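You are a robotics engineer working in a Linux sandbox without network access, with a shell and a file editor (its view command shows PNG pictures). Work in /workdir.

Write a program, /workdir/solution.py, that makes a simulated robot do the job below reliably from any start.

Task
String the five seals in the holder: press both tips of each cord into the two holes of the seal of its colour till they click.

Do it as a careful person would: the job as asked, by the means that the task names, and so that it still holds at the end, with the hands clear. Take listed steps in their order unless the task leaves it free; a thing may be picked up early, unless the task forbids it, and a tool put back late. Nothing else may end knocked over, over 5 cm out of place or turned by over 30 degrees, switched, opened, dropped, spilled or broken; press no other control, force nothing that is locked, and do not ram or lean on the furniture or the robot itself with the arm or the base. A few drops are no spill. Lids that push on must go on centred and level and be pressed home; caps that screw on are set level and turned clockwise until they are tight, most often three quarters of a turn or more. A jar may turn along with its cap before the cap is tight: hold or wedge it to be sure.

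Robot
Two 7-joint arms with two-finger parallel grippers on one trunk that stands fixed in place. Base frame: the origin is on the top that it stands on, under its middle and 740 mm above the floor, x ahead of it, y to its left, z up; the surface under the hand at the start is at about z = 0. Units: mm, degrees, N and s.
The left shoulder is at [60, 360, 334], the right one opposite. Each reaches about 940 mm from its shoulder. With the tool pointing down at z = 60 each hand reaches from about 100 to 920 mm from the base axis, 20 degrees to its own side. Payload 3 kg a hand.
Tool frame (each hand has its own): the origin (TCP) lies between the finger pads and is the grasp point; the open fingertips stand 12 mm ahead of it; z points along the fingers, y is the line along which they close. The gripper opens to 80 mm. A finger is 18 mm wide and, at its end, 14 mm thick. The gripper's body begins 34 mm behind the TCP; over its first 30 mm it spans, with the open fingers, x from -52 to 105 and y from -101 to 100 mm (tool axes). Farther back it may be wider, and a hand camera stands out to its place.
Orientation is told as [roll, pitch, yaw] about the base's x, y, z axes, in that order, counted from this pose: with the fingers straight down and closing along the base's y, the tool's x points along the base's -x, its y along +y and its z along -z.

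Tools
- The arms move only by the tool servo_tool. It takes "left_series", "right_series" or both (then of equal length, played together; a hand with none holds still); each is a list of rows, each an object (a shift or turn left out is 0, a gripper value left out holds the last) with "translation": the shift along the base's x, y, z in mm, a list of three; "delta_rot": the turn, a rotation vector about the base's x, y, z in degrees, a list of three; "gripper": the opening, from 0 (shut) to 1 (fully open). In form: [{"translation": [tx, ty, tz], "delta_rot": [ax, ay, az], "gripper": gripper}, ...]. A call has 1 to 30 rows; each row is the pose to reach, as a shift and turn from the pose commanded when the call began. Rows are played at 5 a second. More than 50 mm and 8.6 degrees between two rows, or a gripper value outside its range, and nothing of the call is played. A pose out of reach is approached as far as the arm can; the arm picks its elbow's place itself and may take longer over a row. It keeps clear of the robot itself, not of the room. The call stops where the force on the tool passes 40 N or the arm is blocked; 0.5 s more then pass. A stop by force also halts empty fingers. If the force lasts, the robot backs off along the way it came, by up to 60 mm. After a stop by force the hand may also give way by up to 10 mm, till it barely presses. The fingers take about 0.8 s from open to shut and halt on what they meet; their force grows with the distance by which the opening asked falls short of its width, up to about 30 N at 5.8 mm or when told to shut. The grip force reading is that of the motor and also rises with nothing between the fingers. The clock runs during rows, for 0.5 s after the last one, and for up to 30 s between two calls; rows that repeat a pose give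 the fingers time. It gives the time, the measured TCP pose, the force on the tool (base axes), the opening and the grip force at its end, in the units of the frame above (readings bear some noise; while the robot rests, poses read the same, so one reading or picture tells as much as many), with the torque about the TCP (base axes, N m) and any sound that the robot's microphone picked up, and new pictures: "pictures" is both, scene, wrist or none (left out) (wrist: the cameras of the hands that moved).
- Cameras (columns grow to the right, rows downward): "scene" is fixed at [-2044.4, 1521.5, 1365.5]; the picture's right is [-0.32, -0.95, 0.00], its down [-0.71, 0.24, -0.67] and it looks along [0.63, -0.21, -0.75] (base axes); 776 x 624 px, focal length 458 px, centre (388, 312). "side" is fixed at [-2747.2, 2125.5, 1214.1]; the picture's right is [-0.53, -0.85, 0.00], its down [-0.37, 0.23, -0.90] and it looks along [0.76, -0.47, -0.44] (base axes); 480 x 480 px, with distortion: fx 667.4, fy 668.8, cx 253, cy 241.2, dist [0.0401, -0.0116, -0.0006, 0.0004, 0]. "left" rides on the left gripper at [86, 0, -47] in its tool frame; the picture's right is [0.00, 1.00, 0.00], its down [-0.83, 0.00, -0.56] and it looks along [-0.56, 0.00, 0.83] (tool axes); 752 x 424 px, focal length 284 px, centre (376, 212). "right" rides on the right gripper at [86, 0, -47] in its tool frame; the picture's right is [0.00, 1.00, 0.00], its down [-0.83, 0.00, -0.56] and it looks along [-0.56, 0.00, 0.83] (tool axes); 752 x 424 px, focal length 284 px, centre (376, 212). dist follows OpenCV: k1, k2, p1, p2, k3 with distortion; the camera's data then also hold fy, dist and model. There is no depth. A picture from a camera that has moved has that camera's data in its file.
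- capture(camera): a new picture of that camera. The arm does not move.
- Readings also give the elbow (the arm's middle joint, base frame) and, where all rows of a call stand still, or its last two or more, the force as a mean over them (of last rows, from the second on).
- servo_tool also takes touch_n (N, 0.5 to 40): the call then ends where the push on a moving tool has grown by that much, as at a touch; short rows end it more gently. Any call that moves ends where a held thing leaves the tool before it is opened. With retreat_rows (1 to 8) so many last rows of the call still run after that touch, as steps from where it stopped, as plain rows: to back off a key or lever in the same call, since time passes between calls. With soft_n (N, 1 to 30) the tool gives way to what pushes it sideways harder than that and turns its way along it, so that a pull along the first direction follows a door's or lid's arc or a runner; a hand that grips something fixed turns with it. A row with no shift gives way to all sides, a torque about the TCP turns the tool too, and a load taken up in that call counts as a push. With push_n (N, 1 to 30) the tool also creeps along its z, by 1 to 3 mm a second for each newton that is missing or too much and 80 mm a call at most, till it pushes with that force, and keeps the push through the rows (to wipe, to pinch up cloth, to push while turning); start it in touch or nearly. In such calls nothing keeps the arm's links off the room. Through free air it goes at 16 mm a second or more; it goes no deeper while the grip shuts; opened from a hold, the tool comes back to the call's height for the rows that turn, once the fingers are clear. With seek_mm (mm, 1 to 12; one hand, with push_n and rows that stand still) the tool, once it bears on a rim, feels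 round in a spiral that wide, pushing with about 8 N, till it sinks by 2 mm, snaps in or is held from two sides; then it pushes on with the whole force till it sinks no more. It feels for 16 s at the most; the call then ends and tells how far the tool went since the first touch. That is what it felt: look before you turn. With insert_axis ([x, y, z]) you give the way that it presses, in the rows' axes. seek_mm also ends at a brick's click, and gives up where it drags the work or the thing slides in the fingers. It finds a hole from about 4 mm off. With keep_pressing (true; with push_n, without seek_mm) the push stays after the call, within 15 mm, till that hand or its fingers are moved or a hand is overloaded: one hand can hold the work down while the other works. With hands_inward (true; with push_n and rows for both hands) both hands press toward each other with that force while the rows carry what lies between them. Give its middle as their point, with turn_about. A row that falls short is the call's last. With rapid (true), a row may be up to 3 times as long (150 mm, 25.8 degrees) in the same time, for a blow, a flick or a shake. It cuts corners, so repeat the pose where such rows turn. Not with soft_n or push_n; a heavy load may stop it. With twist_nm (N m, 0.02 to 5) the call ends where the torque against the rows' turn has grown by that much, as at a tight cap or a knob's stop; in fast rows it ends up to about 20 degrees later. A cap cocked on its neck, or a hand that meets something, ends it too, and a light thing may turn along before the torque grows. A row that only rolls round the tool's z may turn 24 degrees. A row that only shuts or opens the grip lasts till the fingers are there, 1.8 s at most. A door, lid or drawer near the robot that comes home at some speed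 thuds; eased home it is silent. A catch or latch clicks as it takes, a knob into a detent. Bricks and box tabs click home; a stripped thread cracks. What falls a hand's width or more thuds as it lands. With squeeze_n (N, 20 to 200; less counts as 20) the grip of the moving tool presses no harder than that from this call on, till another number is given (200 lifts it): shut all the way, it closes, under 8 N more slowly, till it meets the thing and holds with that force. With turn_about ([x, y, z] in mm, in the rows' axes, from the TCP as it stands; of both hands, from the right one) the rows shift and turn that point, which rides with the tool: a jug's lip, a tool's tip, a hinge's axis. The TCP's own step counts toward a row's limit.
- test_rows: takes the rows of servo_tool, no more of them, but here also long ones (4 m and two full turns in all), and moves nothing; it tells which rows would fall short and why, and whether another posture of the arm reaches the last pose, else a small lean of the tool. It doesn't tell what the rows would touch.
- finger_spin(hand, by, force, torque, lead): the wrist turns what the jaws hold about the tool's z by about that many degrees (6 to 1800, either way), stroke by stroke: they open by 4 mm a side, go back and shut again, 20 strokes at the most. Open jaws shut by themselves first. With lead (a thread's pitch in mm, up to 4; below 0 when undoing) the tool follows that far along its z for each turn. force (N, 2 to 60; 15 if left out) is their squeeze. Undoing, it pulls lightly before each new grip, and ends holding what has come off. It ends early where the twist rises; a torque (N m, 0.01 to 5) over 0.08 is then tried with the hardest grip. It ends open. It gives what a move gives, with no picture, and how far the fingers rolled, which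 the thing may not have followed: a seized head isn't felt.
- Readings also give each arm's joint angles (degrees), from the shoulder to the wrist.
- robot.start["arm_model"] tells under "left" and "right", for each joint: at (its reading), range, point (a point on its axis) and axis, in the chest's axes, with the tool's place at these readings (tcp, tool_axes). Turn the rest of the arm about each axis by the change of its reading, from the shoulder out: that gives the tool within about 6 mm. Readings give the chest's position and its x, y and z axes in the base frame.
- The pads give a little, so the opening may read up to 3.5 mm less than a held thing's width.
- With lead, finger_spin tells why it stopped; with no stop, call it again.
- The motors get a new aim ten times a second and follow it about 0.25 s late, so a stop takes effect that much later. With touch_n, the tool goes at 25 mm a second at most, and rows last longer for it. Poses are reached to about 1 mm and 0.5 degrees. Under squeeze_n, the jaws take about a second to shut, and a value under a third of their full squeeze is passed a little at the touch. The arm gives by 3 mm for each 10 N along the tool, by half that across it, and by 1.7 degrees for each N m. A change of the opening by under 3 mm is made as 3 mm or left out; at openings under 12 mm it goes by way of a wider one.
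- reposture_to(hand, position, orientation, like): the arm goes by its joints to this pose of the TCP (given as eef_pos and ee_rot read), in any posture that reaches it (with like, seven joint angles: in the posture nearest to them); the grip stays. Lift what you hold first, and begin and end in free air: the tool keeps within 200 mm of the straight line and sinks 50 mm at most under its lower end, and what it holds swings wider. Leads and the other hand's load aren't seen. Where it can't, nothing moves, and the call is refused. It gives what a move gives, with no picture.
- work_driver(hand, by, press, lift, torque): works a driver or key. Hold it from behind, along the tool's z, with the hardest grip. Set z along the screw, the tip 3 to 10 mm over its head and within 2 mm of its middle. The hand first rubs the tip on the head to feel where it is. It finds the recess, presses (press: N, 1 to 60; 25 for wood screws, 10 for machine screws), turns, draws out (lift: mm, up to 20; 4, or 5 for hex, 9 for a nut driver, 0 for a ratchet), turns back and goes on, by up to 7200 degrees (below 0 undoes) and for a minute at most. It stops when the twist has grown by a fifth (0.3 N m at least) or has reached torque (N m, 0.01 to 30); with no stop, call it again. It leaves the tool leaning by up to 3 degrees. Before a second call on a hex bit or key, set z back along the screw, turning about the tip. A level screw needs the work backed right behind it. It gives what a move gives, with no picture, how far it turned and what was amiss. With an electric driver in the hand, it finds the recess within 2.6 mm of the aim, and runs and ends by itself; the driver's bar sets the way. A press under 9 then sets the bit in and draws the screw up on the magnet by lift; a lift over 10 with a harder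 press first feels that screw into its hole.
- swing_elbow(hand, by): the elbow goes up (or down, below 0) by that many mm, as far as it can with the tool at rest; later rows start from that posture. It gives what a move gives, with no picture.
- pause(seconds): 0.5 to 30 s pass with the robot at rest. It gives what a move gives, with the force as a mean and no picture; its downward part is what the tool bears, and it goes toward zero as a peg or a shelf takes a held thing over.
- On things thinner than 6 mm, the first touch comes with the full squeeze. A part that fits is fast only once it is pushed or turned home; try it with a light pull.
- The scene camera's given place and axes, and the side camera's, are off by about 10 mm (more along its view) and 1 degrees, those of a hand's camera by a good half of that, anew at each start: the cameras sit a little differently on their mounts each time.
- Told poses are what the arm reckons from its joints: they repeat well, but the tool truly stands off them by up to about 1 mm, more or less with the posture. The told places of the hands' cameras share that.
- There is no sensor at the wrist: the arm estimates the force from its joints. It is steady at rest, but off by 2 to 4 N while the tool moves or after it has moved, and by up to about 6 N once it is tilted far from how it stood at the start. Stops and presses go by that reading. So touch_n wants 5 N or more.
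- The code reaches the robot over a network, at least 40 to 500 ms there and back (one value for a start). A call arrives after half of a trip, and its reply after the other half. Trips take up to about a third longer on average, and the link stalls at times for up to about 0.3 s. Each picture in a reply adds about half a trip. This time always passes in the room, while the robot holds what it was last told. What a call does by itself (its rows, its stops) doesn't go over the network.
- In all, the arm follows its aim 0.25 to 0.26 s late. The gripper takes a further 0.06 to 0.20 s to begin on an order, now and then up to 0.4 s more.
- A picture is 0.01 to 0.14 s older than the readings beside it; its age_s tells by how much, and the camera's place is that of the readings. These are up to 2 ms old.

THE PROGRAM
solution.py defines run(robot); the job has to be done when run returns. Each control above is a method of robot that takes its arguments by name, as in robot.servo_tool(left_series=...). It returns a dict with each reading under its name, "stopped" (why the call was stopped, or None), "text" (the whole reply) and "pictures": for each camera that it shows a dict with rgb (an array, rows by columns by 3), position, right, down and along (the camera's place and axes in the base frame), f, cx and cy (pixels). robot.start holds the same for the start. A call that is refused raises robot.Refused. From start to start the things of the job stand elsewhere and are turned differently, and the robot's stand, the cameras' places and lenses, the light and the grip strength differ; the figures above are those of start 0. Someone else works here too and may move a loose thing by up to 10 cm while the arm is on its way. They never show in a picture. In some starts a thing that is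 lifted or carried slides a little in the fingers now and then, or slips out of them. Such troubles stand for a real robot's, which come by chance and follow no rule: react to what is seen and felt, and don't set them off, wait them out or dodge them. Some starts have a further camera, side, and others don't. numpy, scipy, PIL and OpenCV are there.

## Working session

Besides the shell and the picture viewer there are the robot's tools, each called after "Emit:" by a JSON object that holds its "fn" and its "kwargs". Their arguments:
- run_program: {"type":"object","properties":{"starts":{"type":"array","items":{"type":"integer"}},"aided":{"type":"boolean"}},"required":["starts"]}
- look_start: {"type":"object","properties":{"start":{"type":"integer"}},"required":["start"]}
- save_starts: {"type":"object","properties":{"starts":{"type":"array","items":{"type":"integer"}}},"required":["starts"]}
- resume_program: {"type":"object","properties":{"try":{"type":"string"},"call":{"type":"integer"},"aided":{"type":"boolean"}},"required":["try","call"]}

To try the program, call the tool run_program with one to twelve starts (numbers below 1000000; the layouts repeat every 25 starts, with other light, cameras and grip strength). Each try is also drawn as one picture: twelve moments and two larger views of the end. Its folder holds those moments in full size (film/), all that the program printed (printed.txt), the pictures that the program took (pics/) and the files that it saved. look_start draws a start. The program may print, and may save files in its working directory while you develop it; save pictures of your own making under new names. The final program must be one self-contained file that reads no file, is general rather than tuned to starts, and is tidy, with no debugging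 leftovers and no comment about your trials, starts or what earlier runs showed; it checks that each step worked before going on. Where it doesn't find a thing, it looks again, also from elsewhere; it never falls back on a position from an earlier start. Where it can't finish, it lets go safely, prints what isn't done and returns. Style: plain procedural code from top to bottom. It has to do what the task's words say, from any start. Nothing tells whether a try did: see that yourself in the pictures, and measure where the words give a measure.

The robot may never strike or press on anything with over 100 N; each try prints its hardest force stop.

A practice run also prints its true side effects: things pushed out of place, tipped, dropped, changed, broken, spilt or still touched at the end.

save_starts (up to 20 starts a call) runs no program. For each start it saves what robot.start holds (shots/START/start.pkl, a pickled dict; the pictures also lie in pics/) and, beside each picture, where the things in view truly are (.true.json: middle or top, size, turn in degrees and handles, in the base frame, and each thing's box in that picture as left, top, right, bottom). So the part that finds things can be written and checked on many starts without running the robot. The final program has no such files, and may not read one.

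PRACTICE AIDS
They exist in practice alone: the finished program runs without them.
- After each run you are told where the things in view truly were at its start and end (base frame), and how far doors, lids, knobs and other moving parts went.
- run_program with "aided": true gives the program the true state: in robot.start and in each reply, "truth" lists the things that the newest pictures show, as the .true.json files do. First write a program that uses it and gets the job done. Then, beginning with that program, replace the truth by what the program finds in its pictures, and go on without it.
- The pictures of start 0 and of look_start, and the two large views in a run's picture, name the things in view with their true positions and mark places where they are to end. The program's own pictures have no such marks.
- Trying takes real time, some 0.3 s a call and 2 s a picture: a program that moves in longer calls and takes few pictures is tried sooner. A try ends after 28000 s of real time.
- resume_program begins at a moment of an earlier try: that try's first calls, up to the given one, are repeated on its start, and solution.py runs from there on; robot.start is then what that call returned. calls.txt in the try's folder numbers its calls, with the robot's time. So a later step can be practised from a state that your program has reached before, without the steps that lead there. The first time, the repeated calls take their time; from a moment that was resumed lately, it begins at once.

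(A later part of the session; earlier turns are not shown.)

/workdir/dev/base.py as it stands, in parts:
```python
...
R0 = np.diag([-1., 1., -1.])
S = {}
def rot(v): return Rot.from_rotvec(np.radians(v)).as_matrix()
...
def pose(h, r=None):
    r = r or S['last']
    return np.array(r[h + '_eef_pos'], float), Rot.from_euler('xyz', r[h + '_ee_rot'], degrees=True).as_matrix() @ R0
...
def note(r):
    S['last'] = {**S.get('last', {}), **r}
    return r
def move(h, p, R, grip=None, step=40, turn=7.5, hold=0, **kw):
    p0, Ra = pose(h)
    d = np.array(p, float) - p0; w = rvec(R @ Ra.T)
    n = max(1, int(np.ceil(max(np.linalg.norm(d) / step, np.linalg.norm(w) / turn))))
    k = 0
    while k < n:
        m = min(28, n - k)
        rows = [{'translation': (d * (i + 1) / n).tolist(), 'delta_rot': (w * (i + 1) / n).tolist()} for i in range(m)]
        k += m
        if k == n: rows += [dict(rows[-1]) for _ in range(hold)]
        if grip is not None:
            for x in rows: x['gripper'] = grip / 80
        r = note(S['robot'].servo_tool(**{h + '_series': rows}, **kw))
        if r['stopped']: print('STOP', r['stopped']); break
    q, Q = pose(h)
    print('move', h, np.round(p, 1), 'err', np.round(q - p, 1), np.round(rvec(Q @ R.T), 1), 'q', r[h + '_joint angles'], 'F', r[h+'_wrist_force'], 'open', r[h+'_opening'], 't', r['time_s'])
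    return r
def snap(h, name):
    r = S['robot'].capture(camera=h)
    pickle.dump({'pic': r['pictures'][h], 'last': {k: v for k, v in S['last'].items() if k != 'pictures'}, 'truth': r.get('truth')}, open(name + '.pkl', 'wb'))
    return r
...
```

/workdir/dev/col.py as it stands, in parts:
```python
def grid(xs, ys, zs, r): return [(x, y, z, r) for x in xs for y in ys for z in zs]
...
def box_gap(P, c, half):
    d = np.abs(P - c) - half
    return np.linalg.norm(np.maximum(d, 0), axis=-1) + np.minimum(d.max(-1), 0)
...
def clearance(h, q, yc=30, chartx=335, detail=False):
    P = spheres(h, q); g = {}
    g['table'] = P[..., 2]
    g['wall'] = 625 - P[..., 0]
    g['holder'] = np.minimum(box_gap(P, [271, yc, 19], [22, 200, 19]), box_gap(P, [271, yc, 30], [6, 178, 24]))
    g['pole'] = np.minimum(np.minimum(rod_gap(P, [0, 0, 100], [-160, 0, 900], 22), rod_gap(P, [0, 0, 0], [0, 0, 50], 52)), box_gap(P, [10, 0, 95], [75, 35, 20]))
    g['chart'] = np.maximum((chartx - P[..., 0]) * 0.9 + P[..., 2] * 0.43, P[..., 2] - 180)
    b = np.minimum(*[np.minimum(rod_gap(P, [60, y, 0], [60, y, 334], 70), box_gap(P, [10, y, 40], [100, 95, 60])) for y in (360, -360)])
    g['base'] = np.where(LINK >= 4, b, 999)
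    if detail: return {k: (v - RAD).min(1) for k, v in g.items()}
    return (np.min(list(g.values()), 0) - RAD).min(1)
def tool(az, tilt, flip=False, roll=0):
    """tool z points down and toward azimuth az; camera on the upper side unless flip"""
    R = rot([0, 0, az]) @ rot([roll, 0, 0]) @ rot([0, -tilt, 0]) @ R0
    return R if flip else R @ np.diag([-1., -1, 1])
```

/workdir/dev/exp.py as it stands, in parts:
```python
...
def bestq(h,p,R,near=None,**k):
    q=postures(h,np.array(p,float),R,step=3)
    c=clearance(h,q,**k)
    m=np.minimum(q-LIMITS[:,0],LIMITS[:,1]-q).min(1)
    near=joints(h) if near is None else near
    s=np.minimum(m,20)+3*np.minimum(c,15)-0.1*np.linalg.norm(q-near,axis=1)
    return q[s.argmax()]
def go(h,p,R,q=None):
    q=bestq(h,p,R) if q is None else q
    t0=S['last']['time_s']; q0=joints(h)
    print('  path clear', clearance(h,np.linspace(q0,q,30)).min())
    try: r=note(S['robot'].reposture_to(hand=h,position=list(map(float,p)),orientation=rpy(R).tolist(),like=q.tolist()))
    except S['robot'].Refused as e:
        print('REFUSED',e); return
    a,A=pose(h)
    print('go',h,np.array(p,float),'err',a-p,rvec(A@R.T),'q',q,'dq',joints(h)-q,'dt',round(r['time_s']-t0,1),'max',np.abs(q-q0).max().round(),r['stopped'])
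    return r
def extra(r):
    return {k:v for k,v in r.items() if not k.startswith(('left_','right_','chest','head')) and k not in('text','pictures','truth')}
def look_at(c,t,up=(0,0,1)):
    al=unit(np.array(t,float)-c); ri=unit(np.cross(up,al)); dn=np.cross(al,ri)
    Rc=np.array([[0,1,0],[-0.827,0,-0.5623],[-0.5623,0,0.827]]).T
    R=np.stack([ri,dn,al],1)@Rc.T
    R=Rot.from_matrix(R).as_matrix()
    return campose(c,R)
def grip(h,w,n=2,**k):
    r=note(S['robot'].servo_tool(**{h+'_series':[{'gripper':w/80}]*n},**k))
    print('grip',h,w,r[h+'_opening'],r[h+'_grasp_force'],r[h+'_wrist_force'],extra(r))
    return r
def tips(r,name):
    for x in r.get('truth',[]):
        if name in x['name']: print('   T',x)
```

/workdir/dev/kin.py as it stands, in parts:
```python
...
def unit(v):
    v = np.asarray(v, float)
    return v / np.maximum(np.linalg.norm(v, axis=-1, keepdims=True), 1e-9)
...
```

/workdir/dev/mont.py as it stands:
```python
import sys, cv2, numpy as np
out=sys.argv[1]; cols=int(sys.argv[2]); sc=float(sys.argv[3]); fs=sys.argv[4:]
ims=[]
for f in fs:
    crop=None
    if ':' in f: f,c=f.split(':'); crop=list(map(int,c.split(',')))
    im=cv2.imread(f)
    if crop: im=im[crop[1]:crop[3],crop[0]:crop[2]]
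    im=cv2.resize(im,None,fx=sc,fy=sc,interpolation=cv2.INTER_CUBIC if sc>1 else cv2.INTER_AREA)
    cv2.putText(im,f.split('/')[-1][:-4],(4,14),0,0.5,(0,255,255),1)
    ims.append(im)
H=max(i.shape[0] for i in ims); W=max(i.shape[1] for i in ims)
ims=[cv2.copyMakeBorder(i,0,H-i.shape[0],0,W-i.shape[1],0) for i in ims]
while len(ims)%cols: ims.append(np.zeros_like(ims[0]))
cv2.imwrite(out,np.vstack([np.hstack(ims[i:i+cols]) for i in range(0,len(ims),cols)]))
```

Emit:
{"fn": "run_program", "kwargs": {"starts": [3], "aided": true}}

```text
start 3: the program crashed; ended at 26 s after 13 calls; force stops 0; side effects: none; picture: runs/005_start3/film.png
truly, at the start (base frame, mm): red cord middle [132.0, -40.0, 2.0]; gold cord middle [47.0, 220.0, 2.0]; blue cord middle [70.0, -163.0, 2.0]; green cord middle [151.0, 143.0, 2.0]; white cord middle [95.0, 63.0, 2.0]; seal chart middle [443.0, 131.0, 89.0], turned -84.0 degrees; box of seals middle [516.0, 600.0, 50.0], turned -85.0 degrees; green seal middle [271.0, -50.0, 31.0], turned -90.0 degrees; white seal middle [271.0, -130.0, 31.0], turned -90.0 degrees; blue seal middle [271.0, 30.0, 31.0], turned -90.0 degrees; gold seal middle [271.0, 110.0, 31.0], turned -90.0 degrees
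truly, at the end (base frame, mm): red cord middle [132.0, -40.0, 2.0]; red cord tip middle [203.0, -34.0, 4.0], turned -101.0 degrees; red cord tip middle [195.0, -72.0, 4.0], turned -101.0 degrees; gold cord middle [47.0, 220.0, 2.0]; blue cord middle [70.0, -163.0, 2.0]; blue cord tip middle [134.0, -133.0, 4.0], turned -81.0 degrees; blue cord tip middle [140.0, -171.0, 4.0], turned -81.0 degrees; green cord middle [151.0, 143.0, 2.0]; white cord middle [95.0, 63.0, 2.0]; white cord tip middle [166.0, 69.0, 4.0], turned -101.0 degrees; white cord tip middle [158.0, 31.0, 4.0], turned -101.0 degrees; green cord cone middle [556.0, -470.0, 84.0], turned -90.0 degrees; box of seals middle [516.0, 600.0, 50.0], turned -85.0 degrees; white seal middle [271.0, -130.0, 31.0], turned -90.0 degrees; red seal middle [271.0, 190.0, 31.0], turned -90.0 degrees; seal chart middle [443.0, 131.0, 89.0], turned -84.0 degrees
s: [555.9, -66.0, 328.7]
right_ee_rot: [0.0, 0.0, -0.1]
right_wrist_force: [0.3, 0.9, -0.9]
right_ft_torque: [-0.08, 0.1, -0.05]
right_opening: 79.9
right_grasp_force: 0.1
right_joint angles: [26.0, 5.1, 4.8, 112.6, -0.5, 62.3, 31.1]
right_elbow: [155.8, -306.2, 641.1]
chest position: [-0.3, -0.1, 334.1]
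chest axes: [[1.0, 0.0001, 0.0], [-0.0001, 1.0, 0.0], [0.0, 0.0, 1.0]]
head pan, tilt: [17.8, 71.8]
  path clear 21.65691204025768
go right [350.  -36.3 381. ] err [ 0.4 -0.4  0.4] [-0.   0.   0.1] q [  10.1  -37.4   22.5  156.    86.3   59.3 -109. ] dq [ 0.6  0.3 -0.6 -0.1 -0.4 -0.3  0.1] dt 4.1 max 140.0 None
grip left 20 20.0 0.1 [-0.4, 0.3, -0.3] {'stopped': None, 'time_s': 7.8, "left joints allow a turn about the tool's z of": [300.0, -130.0]}
  path clear 147.99999999999994
go left [350. 150. 300.] err [0.2 0.5 0.2] [-0.   0.1 -0. ] q [ 11.1 -34.8  24.1 154.3  15.8  59.1 -67. ] dq [ 1.6  0.4 -1.7 -0.  -1.1 -0.1  0.8] dt 2.9 max 87.0 None
  path clear -17.28825289153758
REFUSED it found no way there; nothing moved
  path clear 25.561102154714433
go right [ 380. -300.  320.] err [ 0.   0.3 -0.1] [ 0.1  0.2 -0.2] q [-43.9 -59.8  47.1 154.4  40.2  78.6 -25. ] dq [ 1.5  1.4 -1.   0.  -1.3 -1.   1.3] dt 3.9 max 84.0 None
  path clear -6.8917396919266025
go left [136.  128.9 171.3] err [-0.   0.  -0.1] [ 0.  -0.1  0.2] q [ -51.8   30.7   80.3  160.1 -157.   -26.1   56. ] dq [ 0.2 -2.9 -2.   0.9  5.7 -0.7 -7.1] dt 4.8 max 172.0 None
  path clear 47.216851776120336
go left [300. 250. 300.] err [-0.2 -0.5 -0.4] [ 0.   0.  -0.1] q [-92.4  87.1 129.1 162.5 -51.5  98.1  74. ] dq [-0.8 -1.1  0.3  0.2  0.6 -1.1 -0.7] dt 4.0 max 125.0 None
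  path clear 94.42322171078362
go left [380. 420. 320.] err [ 0.3 -0.8  0.1] [ 0.1  0.1 -0.1] q [-119.3   78.5  125.2  151.9  -53.5   95.1   38. ] dq [-0.3 -0.8  0.1 -0.   0.4 -0.5 -0.3] dt 2.5 max 35.0 None
Traceback (most recent call last):
  File "solution.py", line 186, in run
    go('right',*look_at([130,-170,230],[40,0,80]))
    ~~^^^^^^^^^^^^^^^^^^^^^^^^^^^^^^^^^^^^^^^^^^^^
  File "solution.py", line 146, in go
    q=bestq(h,p,R) if q is None else q
      ~~~~~^^^^^^^
  File "solution.py", line 144, in bestq
    return q[s.argmax()]
             ~~~~~~~~^^
ValueError: attempt to get argmax of an empty sequence
```

```bash
cd /workdir; D=$(ls -d runs/*/ | tail -1); echo $D; cut -c1-1000 $D/printed.txt; ls $D/pics
```

```text
runs/005_start3/
  path clear 9.198349616190285
go left [350. 150. 300.] err [-0.1  0.3 -0.6] [-0.1  0.   0. ] q [  5.8 -36.3  29.2 154.1  19.5  60.1  20. ] dq [ 0.3  0.1 -0.4  0.1 -0.2 -0.3  0.1] dt 1.7 max 30.0 None
time_s: 1.7
left_eef_pos: [349.9, 150.3, 299.4]
left_ee_rot: [-0.1, 0.0, 0.0]
left_wrist_force: [0.0, 0.3, 0.3]
left_ft_torque: [0.28, -0.05, 0.07]
left_opening: 79.9
left_grasp_force: 0.1
left_joint angles: [6.1, -36.2, 28.8, 154.2, 19.3, 59.8, 20.1]
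left_elbow: [-72.0, 334.1, 632.0]
right_eef_pos: [555.9, -66.0, 328.7]
right_ee_rot: [0.0, 0.0, -0.1]
right_wrist_force: [0.3, 0.9, -0.9]
right_ft_torque: [-0.08, 0.1, -0.05]
right_opening: 79.9
right_grasp_force: 0.1
right_joint angles: [26.0, 5.1, 4.8, 112.6, -0.5, 62.3, 31.1]
right_elbow: [155.8, -306.2, 641.1]
chest position: [-0.3, -0.1, 334.1]
chest axes: [[1.0, 0.0001, 0.0], [-0.0001, 1.0, 0.0], [0.0, 0.0, 1.0]]
head pan, tilt: [17.8, 71.8]
  path clear 21.65691204025768
go right [350.  -36.3 381. ] err [ 0.4 -0.4  0.4] [-0.   0.   0.1] q [  10.1  -37.4   22.5  156.    86.3   59.3 -109. ] dq [ 0.6  0.3 -0.6 -0.1 -0.4 -0.3  0.1] dt 4.1 max 140.0 None
grip left 20 20.0 0.1 [-0.4, 0.3, -0.3] {'stopped': None, 'time_s': 7.8, "left joints allow a turn about the tool's z of": [300.0, -130.0]}
  path clear 147.99999999999994
go left [350. 150. 300.] err [0.2 0.5 0.2] [-0.   0.1 -0. ] q [ 11.1 -34.8  24.1 154.3  15.8  59.1 -67. ] dq [ 1.6  0.4 -1.7 -0.  -1.1 -0.1  0.8] dt 2.9 max 87.0 None
  path clear -17.28825289153758
REFUSED it found no way there; nothing moved
  path clear 25.561102154714433
go right [ 380. -300.  320.] err [ 0.   0.3 -0.1] [ 0.1  0.2 -0.2] q [-43.9 -59.8  47.1 154.4  40.2  78.6 -25. ] dq [ 1.5  1.4 -1.   0.  -1.3 -1.   1.3] dt 3.9 max 84.0 None
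  path clear -6.8917396919266025
go left [136.  128.9 171.3] err [-0.   0.  -0.1] [ 0.  -0.1  0.2] q [ -51.8   30.7   80.3  160.1 -157.   -26.1   56. ] dq [ 0.2 -2.9 -2.   0.9  5.7 -0.7 -7.1] dt 4.8 max 172.0 None
  path clear 47.216851776120336
go left [300. 250. 300.] err [-0.2 -0.5 -0.4] [ 0.   0.  -0.1] q [-92.4  87.1 129.1 162.5 -51.5  98.1  74. ] dq [-0.8 -1.1  0.3  0.2  0.6 -1.1 -0.7] dt 4.0 max 125.0 None
  path clear 94.42322171078362
go left [380. 420. 320.] err [ 0.3 -0.8  0.1] [ 0.1  0.1 -0.1] q [-119.3   78.5  125.2  151.9  -53.5   95.1   38. ] dq [-0.3 -0.8  0.1 -0.   0.4 -0.5 -0.3] dt 2.5 max 35.0 None
Traceback (most recent call last):
  File "solution.py", line 186, in run
    go('right',*look_at([130,-170,230],[40,0,80]))
    ~~^^^^^^^^^^^^^^^^^^^^^^^^^^^^^^^^^^^^^^^^^^^^
  File "solution.py", line 146, in go
    q=bestq(h,p,R) if q is None else q
      ~~~~~^^^^^^^
  File "solution.py", line 144, in bestq
    return q[s.argmax()]
             ~~~~~~~~^^
ValueError: attempt to get argmax of an empty sequence
000_left.json
000_left.png
000_right.json
000_right.png
000_scene.json
000_scene.png
000_side.json
000_side.png
004_right.json
004_right.png
007_right.json
007_right.png
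010_right.json
010_right.png
014_left.json
014_left.png
```

```bash
cd /workdir; P=runs/005_start3/pics; python3 dev/mont.py /tmp/m.png 2 1.1 $P/004_right.png $P/007_right.png $P/014_left.png
```

```text
(no output)
```

View /tmp/m.png

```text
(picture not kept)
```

```bash
cd /workdir; cat > /tmp/t.py <<'E'
exec(open('dev/base.py').read()); exec(open('dev/kin.py').read())
np.set_printoptions(precision=1,suppress=True,linewidth=200)
def load(n): return pickle.load(open(f'runs/005_start3/{n}.pkl','rb'))
def plane(p,O,U,V,u0,u1,v0,v1,k,g=20):
    B,A=np.meshgrid(np.arange(v0,v1,1/k),np.arange(u0,u1,1/k),indexing='ij')
    q=O+A[...,None]*U+B[...,None]*V-p['position']; d=q@p['along']
    im=cv2.remap(p['rgb'],(p['cx']+p['f']*(q@p['right'])/d).astype('f'),(p['cy']+p['f']*(q@p['down'])/d).astype('f'),cv2.INTER_CUBIC)
    im=(255*(im/255.)**0.6).astype('uint8')
    for x in range(-500,700,g):
        for y in range(-500,500,g):
            cv2.circle(im,(int((x-u0)*k),int((y-v0)*k)),1 if (x%100 or y%100) else 3,(255,255,0) if x or y else (255,0,0),-1)
    return im
a=load('h0'); p,R=pose('left',a['last']); i1=plane(a['pic'],p,R[:,0],R[:,2],-120,120,-160,30,2.5)
a=load('h1'); p,R=pose('left',a['last']); i2=plane(a['pic'],p,R[:,1],R[:,2],-120,120,-160,30,2.5)
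i3=cv2.resize((255*(a['pic']['rgb'][300:395,200:280]/255.)**0.5).astype('uint8'),(400,475),interpolation=cv2.INTER_CUBIC)
cv2.imwrite('/tmp/z.png',np.hstack([i1,i2,i3])[...,::-1])
def ray(p,u,v): return np.array(p['position']),unit(np.array(p['along'])+(u-p['cx'])/p['f']*np.array(p['right'])+(v-p['cy'])/p['f']*np.array(p['down']))
p=load('p0')['pic']
for n,u,v,y in (('plate front top near',447,712,25),('plate front bottom near',445,690,25),('front top far',477,723,-25),('rear',311,733,25)):
    o,d=ray(p,u/1.1,(v-466)/1.1); print(n,o+d*(y-o[1])/d[1])
for n,u,v,y in (('holder end top front',738,634,-170),('bottom',730,604,-170)):
    o,d=ray(p,u/1.1,(v-466)/1.1); print(n,o+d*(y-o[1])/d[1])
E
python3 /tmp/t.py
```

```text
plate front top near [ 75.4  25.  104. ]
plate front bottom near [74.2 25.  87.7]
front top far [ 69.6 -25.  104.4]
rear [-103.9   25.   100.7]
holder end top front [ 244.7 -170.    28.9]
bottom [ 245.1 -170.     0. ]
```

View /tmp/z.png

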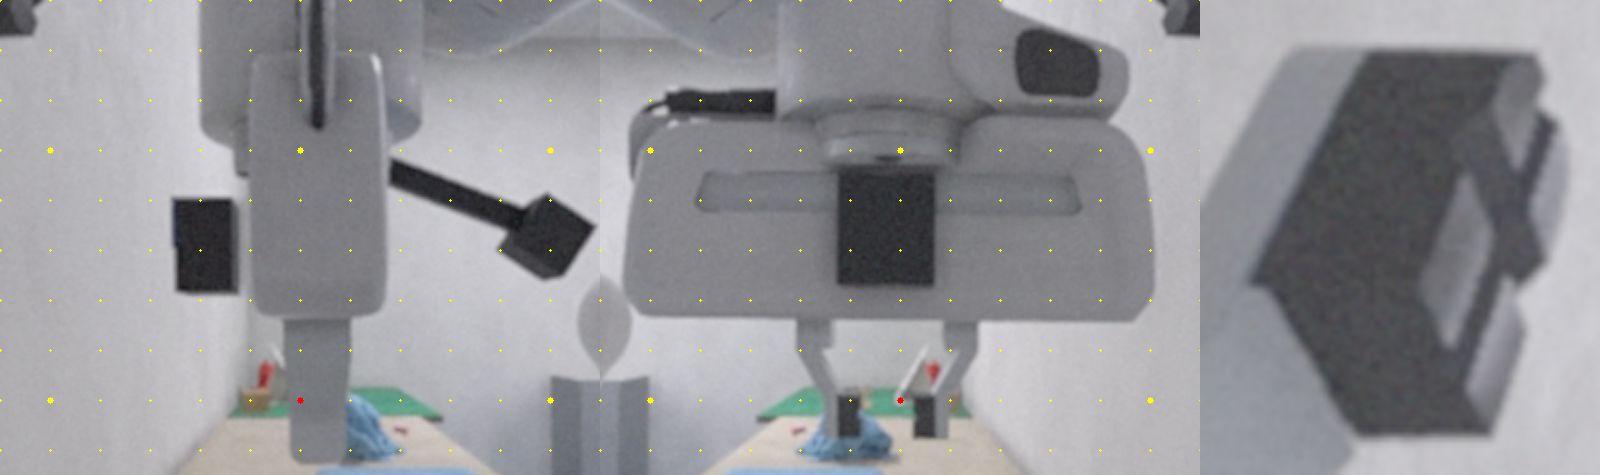

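```bash
cd /workdir; python3 - <<'E'
s=open('dev/col.py').read()
a=s.index(' 6: ['); b=s.index('\n',a)
s=s[:a]+" 6: [(0, 50, -130, 28), (0, 68, -126, 24), (0, -65, -118, 12), (0, -92, -112, 14), (0, 0, -95, 33)] + grid([0], np.linspace(-84, 84, 11), [-90, -70, -50], 21) + grid([-38], [0], [-57, -75], 21) + [(91, 0, -59, 21), (65, 0, -78, 12), (45, 0, -85, 12)],"+s[b:]
s=s.replace("box_gap(P, [271, yc, 19], [22, 200, 19])","box_gap(P, [271, yc, 15], [22, 200, 15])").replace("box_gap(P, [10, 0, 95], [75, 35, 20])","box_gap(P, [-14, 0, 96], [90, 28, 10])").replace("[0, 0, 0], [0, 0, 50], 52","[0, 0, 0], [0, 0, 45], 52")
open('dev/col.py','w').write(s)
s=open('dev/exp.py').read()
s=s.replace("    c=clearance(h,q,**k)\n","    if not len(q): return None\n    c=clearance(h,q,**k)\n").replace("    t0=S['last']","    if q is None: print('NO IK'); return\n    t0=S['last']")
open('dev/exp.py','w').write(s)
s=open('dev/base.py').read()
s=s.replace("'t', r['time_s'])","extra(r))")
open('dev/base.py','w').write(s)
E
cat dev/base.py dev/kin.py dev/col.py dev/exp.py > solution.py; cat >> solution.py <<'E'
def run(robot):
    S['robot'] = robot; note(robot.start)
    t=time.time()
    move('left',[380,520,350],R0)
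    h='right'
    c=np.array([208,143,4.]); az=-10; u=rot([0,0,az])@[1,0,0]
    R=tool(az,45)
    go(h,[330,50,280],tool(-90,0))
    tcp=c+u*(5.5-12-2.1); tcp[2]=15.5
    q=bestq(h,tcp,R); print(q,{k:v for k,v in clearance(h,q,detail=True).items()})
    go(h,tcp+[20,0,150],R,bestq(h,tcp+[20,0,150],R,near=q))
    grip(h,24)
    go(h,tcp+[0,0,40],R,bestq(h,tcp+[0,0,40],R,near=q))
    snap(h,'g0')
    move(h,tcp+[0,0,8],R,step=15)
    move(h,tcp+[0,0,-6],R,step=1,touch_n=6)
    print(pose(h)[0])
    r=note(robot.pause(seconds=0.5)); print(r[h+'_wrist_force'],pose(h)[0])
    snap(h,'g1')
    grip(h,0)
    r=snap(h,'g2'); tips(r,'green cord')
    move(h,tcp+[0,0,60],R,step=15)
    r=snap(h,'g3'); tips(r,'green cord')
    move(h,[230,80,200],R)
    move(h,[230,0,200],tool(0,-45))
    r=snap(h,'g4'); tips(r,'green cord')
    go('left',*look_at([330,250,200],[230,0,120]))
    r=snap('left','g5'); tips(r,'green cord')
    print(time.time()-t)
E
```

```text
(no output)
```

Emit:
{"fn": "run_program", "kwargs": {"starts": [3], "aided": true}}

```text
start 3: the program ran to its end; ended at 28 s after 19 calls; force stops 0; side effects: seal cord green b is still touched; picture: runs/006_start3/film.png
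truly, at the start (base frame, mm): red cord middle [132.0, -40.0, 2.0]; gold cord middle [47.0, 220.0, 2.0]; blue cord middle [70.0, -163.0, 2.0]; green cord middle [151.0, 143.0, 2.0]; white cord middle [95.0, 63.0, 2.0]; seal chart middle [443.0, 131.0, 89.0], turned -84.0 degrees; box of seals middle [516.0, 600.0, 50.0], turned -85.0 degrees; green seal middle [271.0, -50.0, 31.0], turned -90.0 degrees; white seal middle [271.0, -130.0, 31.0], turned -90.0 degrees; blue seal middle [271.0, 30.0, 31.0], turned -90.0 degrees; gold seal middle [271.0, 110.0, 31.0], turned -90.0 degrees
truly, at the end (base frame, mm): red cord middle [132.0, -40.0, 2.0]; red cord tip middle [203.0, -34.0, 4.0], turned -101.0 degrees; red cord tip middle [195.0, -72.0, 4.0], turned -101.0 degrees; gold cord middle [47.0, 220.0, 2.0]; gold cord tip middle [117.0, 206.0, 4.0], turned -117.0 degrees; gold cord tip middle [99.0, 171.0, 4.0], turned -117.0 degrees; blue cord middle [70.0, -163.0, 2.0]; blue cord tip middle [134.0, -133.0, 4.0], turned -81.0 degrees; blue cord tip middle [140.0, -171.0, 4.0], turned -81.0 degrees; green cord middle [207.0, 36.0, 116.0]; green cord tip middle [211.0, 96.0, 7.0], turned 89.0 degrees; green cord tip middle [218.0, 1.0, 192.0], turned -87.0 degrees; white cord middle [95.0, 63.0, 2.0]; white cord tip middle [166.0, 69.0, 4.0], turned -101.0 degrees; white cord tip middle [158.0, 31.0, 4.0], turned -101.0 degrees; blue seal middle [271.0, 30.0, 31.0], turned -90.0 degrees
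 104.0, 1.0]], 'top_z': 4.0}
   T {'name': 'green cord tip', 'centre': [215.0, 183.0, 4.0], 'size': [8.0, 8.0, 29.0], 'yaw': -100.0, 'tilt': 90, 'foot_top_z': [-2.0, 9.0]}
   T {'name': 'green cord tip', 'centre': [208.0, 143.0, 4.0], 'size': [8.0, 8.0, 29.0], 'yaw': -100.0, 'tilt': 90, 'foot_top_z': [0.0, 9.0]}
move right [199.5 144.5  75.5] err [ 0.1  0.3 -0.5] [-0.1  0.1 -0. ] q [73.1, 28.9, 12.9, 123.7, -66.0, 58.2, -33.1] F [-0.2, 1.6, -2.0] open 6.8 {'stopped': None, 'time_s': 19.2, "right joints allow a turn about the tool's z of": [150.0, -180.0]}
   T {'name': 'green cord', 'centre': [156.0, 143.0, 18.0], 'corners': [[202.0, 185.0, 4.0], [195.0, 186.0, 4.0], [120.0, 132.0, 1.0], [136.0, 107.0, 8.0]], 'top_z': 64.0}
   T {'name': 'green cord tip', 'centre': [215.0, 183.0, 4.0], 'size': [8.0, 8.0, 29.0], 'yaw': -100.0, 'tilt': 90, 'foot_top_z': [-2.0, 9.0]}
   T {'name': 'green cord tip', 'centre': [207.0, 144.0, 64.0], 'size': [8.0, 8.0, 29.0], 'yaw': -100.0, 'tilt': 90, 'foot_top_z': [60.0, 69.0]}
move right [230  80 200] err [0.1 0.  0.6] [0.  0.2 0. ] q [67.3, 3.3, 14.5, 139.3, -58.2, 57.2, -46.3] F [-0.1, 0.5, -3.0] open 6.8 {'stopped': None, 'time_s': 21.0, "right joints allow a turn about the tool's z of": [160.0, -160.0]}
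move right [230   0 200] err [-0.3  0.3  0.5] [ 0.5 -0.1  0. ] q [57.3, 3.5, -7.0, 137.0, 34.8, 75.0, -150.3] F [0.8, 1.1, 1.9] open 6.8 {'stopped': None, 'time_s': 24.3, "right joints allow a turn about the tool's z of": [270.0, -50.0]}
   T {'name': 'green cord', 'centre': [207.0, 39.0, 117.0], 'corners': [[219.0, 1.0, 204.0], [210.0, 90.0, 14.0], [210.0, 90.0, 14.0], [207.0, 5.0, 208.0]], 'top_z': 212.0}
   T {'name': 'green cord tip', 'centre': [219.0, 1.0, 192.0], 'size': [8.0, 8.0, 29.0], 'yaw': -87.0, 'tilt': 1, 'foot_top_z': [177.0, 206.0]}
  path clear 45.11274385384263
go left [294.2 160.6 218. ] err [ 0.8 -0.4 -0.2] [ 0.1  0.1 -0.1] q [  -4.1  -34.5   27.9  168.8   63.3   65.8 -133. ] dq [ 2.5  1.  -2.4 -0.1 -1.1 -1.4  0.7] dt 3.8 max 114.0 None
   T {'name': 'green cord', 'centre': [207.0, 36.0, 116.0], 'corners': [[218.0, 1.0, 204.0], [210.0, 84.0, 12.0], [210.0, 84.0, 12.0], [207.0, 5.0, 207.0]], 'top_z': 212.0}
   T {'name': 'green cord tip', 'centre': [211.0, 96.0, 7.0], 'size': [8.0, 8.0, 29.0], 'yaw': 89.0, 'tilt': 66, 'foot_top_z': [-3.0, 17.0]}
   T {'name': 'green cord tip', 'centre': [218.0, 1.0, 192.0], 'size': [8.0, 8.0, 29.0], 'yaw': -87.0, 'tilt': 1, 'foot_top_z': [177.0, 206.0]}
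36.73549675941467
```

```bash
cd /workdir; D=$(ls -d runs/*/ | tail -1); echo $D; cut -c1-330 $D/printed.txt | head -24; python3 dev/mont.py /tmp/m.png 2 1.0 $(ls $D/pics/*.png | grep -v /000_)
```

```text
runs/006_start3/
move left [380 520 350] err [ 0.5  0.3 -0.5] [0. 0. 0.] q [-12.5, -35.8, -12.6, 149.3, -8.0, 66.1, -19.6] F [0.4, -0.4, -0.2] open 79.9 {'stopped': None, 'time_s': 2.8, "left joints allow a turn about the tool's z of": [240.0, -200.0]}
  path clear 10.025952868696208
go right [330.  50. 280.] err [-0.6  0.   0.1] [-0.1 -0.1  0.4] q [ 50.2  -6.1   6.3 133.8   0.8  52.2 -34. ] dq [-1.6 -0.   1.7  0.   0.1  0.1 -0.3] dt 2.4 max 65.0 None
[ 77.   37.1   8.4 120.2 -69.   55.  -28. ] {'table': array([7.9]), 'wall': array([382.2]), 'holder': array([51.8]), 'pole': array([23.2]), 'chart': array([133.1]), 'base': array([17.9])}
  path clear 41.67749535689997
REFUSED it found no way there; nothing moved
grip right 24 24.3 0.1 [-1.7, 2.4, -1.5] {'stopped': None, 'time_s': 7.2, "right joints allow a turn about the tool's z of": [150.0, -170.0]}
  path clear 24.78007812262942
go right [199.5 144.5  55.5] err [-0.8  0.4 -0.2] [ 0.1 -0.1  0.1] q [ 73.5  31.6  12.4 122.7 -67.6  57.6 -31. ] dq [ 0.7 -0.  -0.5  0.  -0.  -0.2  0.2] dt 2.5 max 68.0 None
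move right [199.5 144.5  23.5] err [ 1.1 -0.9 -0.1] [-0.2  0.3 -0.1] q [74.3, 36.1, 11.0, 120.8, -69.4, 56.2, -28.6] F [0.0, 0.8, -1.5] open 24.3 {'stopped': None, 'time_s': 11.4, "right joints allow a turn about the tool's z of": [150.0, -180.0]}
STOP stopped in row 12 (right hand): the force on the tool changed by as much as was asked; the commanded pose now lies on the row's line, as far along as the tool got
move right [199.5 144.5   9.5] err [ 0.3 -0.2  5.6] [-0.   0.2 -0.1] q [74.6, 37.4, 10.8, 120.0, -70.1, 56.1, -27.7] F [-2.3, 0.3, -0.3] open 24.3 {'stopped': "stopped in row 12 (right hand): the force on the tool changed by as much as was asked; the commanded pose now lies on the row's line, as far along as the tool got", 'time
[199.8 144.3  15.1]
[1.2, 1.8, 0.1] [200.  144.3  15.1]
grip right 0 6.8 38.7 [1.0, 1.9, -0.5] {'stopped': None, 'time_s': 17.3, "right joints allow a turn about the tool's z of": [150.0, -180.0]}
   T {'name': 'green cord', 'centre': [151.0, 143.0, 2.0], 'corners': [[202.0, 185.0, 4.0], [195.0, 186.0, 4.0], [108.0, 125.0, 1.0], [122.0, 104.0, 1.0]], 'top_z': 4.0}
   T {'name': 'green cord tip', 'centre': [215.0, 183.0, 4.0], 'size': [8.0, 8.0, 29.0], 'yaw': -100.0, 'tilt': 90, 'foot_top_z': [-2.0, 9.0]}
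   T {'name': 'green cord tip', 'centre': [208.0, 143.0, 4.0], 'size': [8.0, 8.0, 29.0], 'yaw': -100.0, 'tilt': 90, 'foot_top_z': [0.0, 9.0]}
move right [199.5 144.5  75.5] err [ 0.1  0.3 -0.5] [-0.1  0.1 -0. ] q [73.1, 28.9, 12.9, 123.7, -66.0, 58.2, -33.1] F [-0.2, 1.6, -2.0] open 6.8 {'stopped': None, 'time_s': 19.2, "right joints allow a turn about the tool's z of": [150.0, -180.0]}
   T {'name': 'green cord', 'centre': [156.0, 143.0, 18.0], 'corners': [[202.0, 185.0, 4.0], [195.0, 186.0, 4.0], [120.0, 132.0, 1.0], [136.0, 107.0, 8.0]], 'top_z': 64.0}
   T {'name': 'green cord tip', 'centre': [215.0, 183.0, 4.0], 'size': [8.0, 8.0, 29.0], 'yaw': -100.0, 'tilt': 90, 'foot_top_z': [-2.0, 9.0]}
   T {'name': 'green cord tip', 'centre': [207.0, 144.0, 64.0], 'size': [8.0, 8.0, 29.0], 'yaw': -100.0, 'tilt': 90, 'foot_top_z': [60.0, 69.0]}
move right [230  80 200] err [0.1 0.  0.6] [0.  0.2 0. ] q [67.3, 3.3, 14.5, 139.3, -58.2, 57.2, -46.3] F [-0.1, 0.5, -3.0] open 6.8 {'stopped': None, 'time_s': 21.0, "right joints allow a turn about the tool's z of": [160.0, -160.0]}
move right [230   0 200] err [-0.3  0.3  0.5] [ 0.5 -0.1  0. ] q [57.3, 3.5, -7.0, 137.0, 34.8, 75.0, -150.3] F [0.8, 1.1, 1.9] open 6.8 {'stopped': None, 'time_s': 24.3, "right joints allow a turn about the tool's z of": [270.0, -50.0]}
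```

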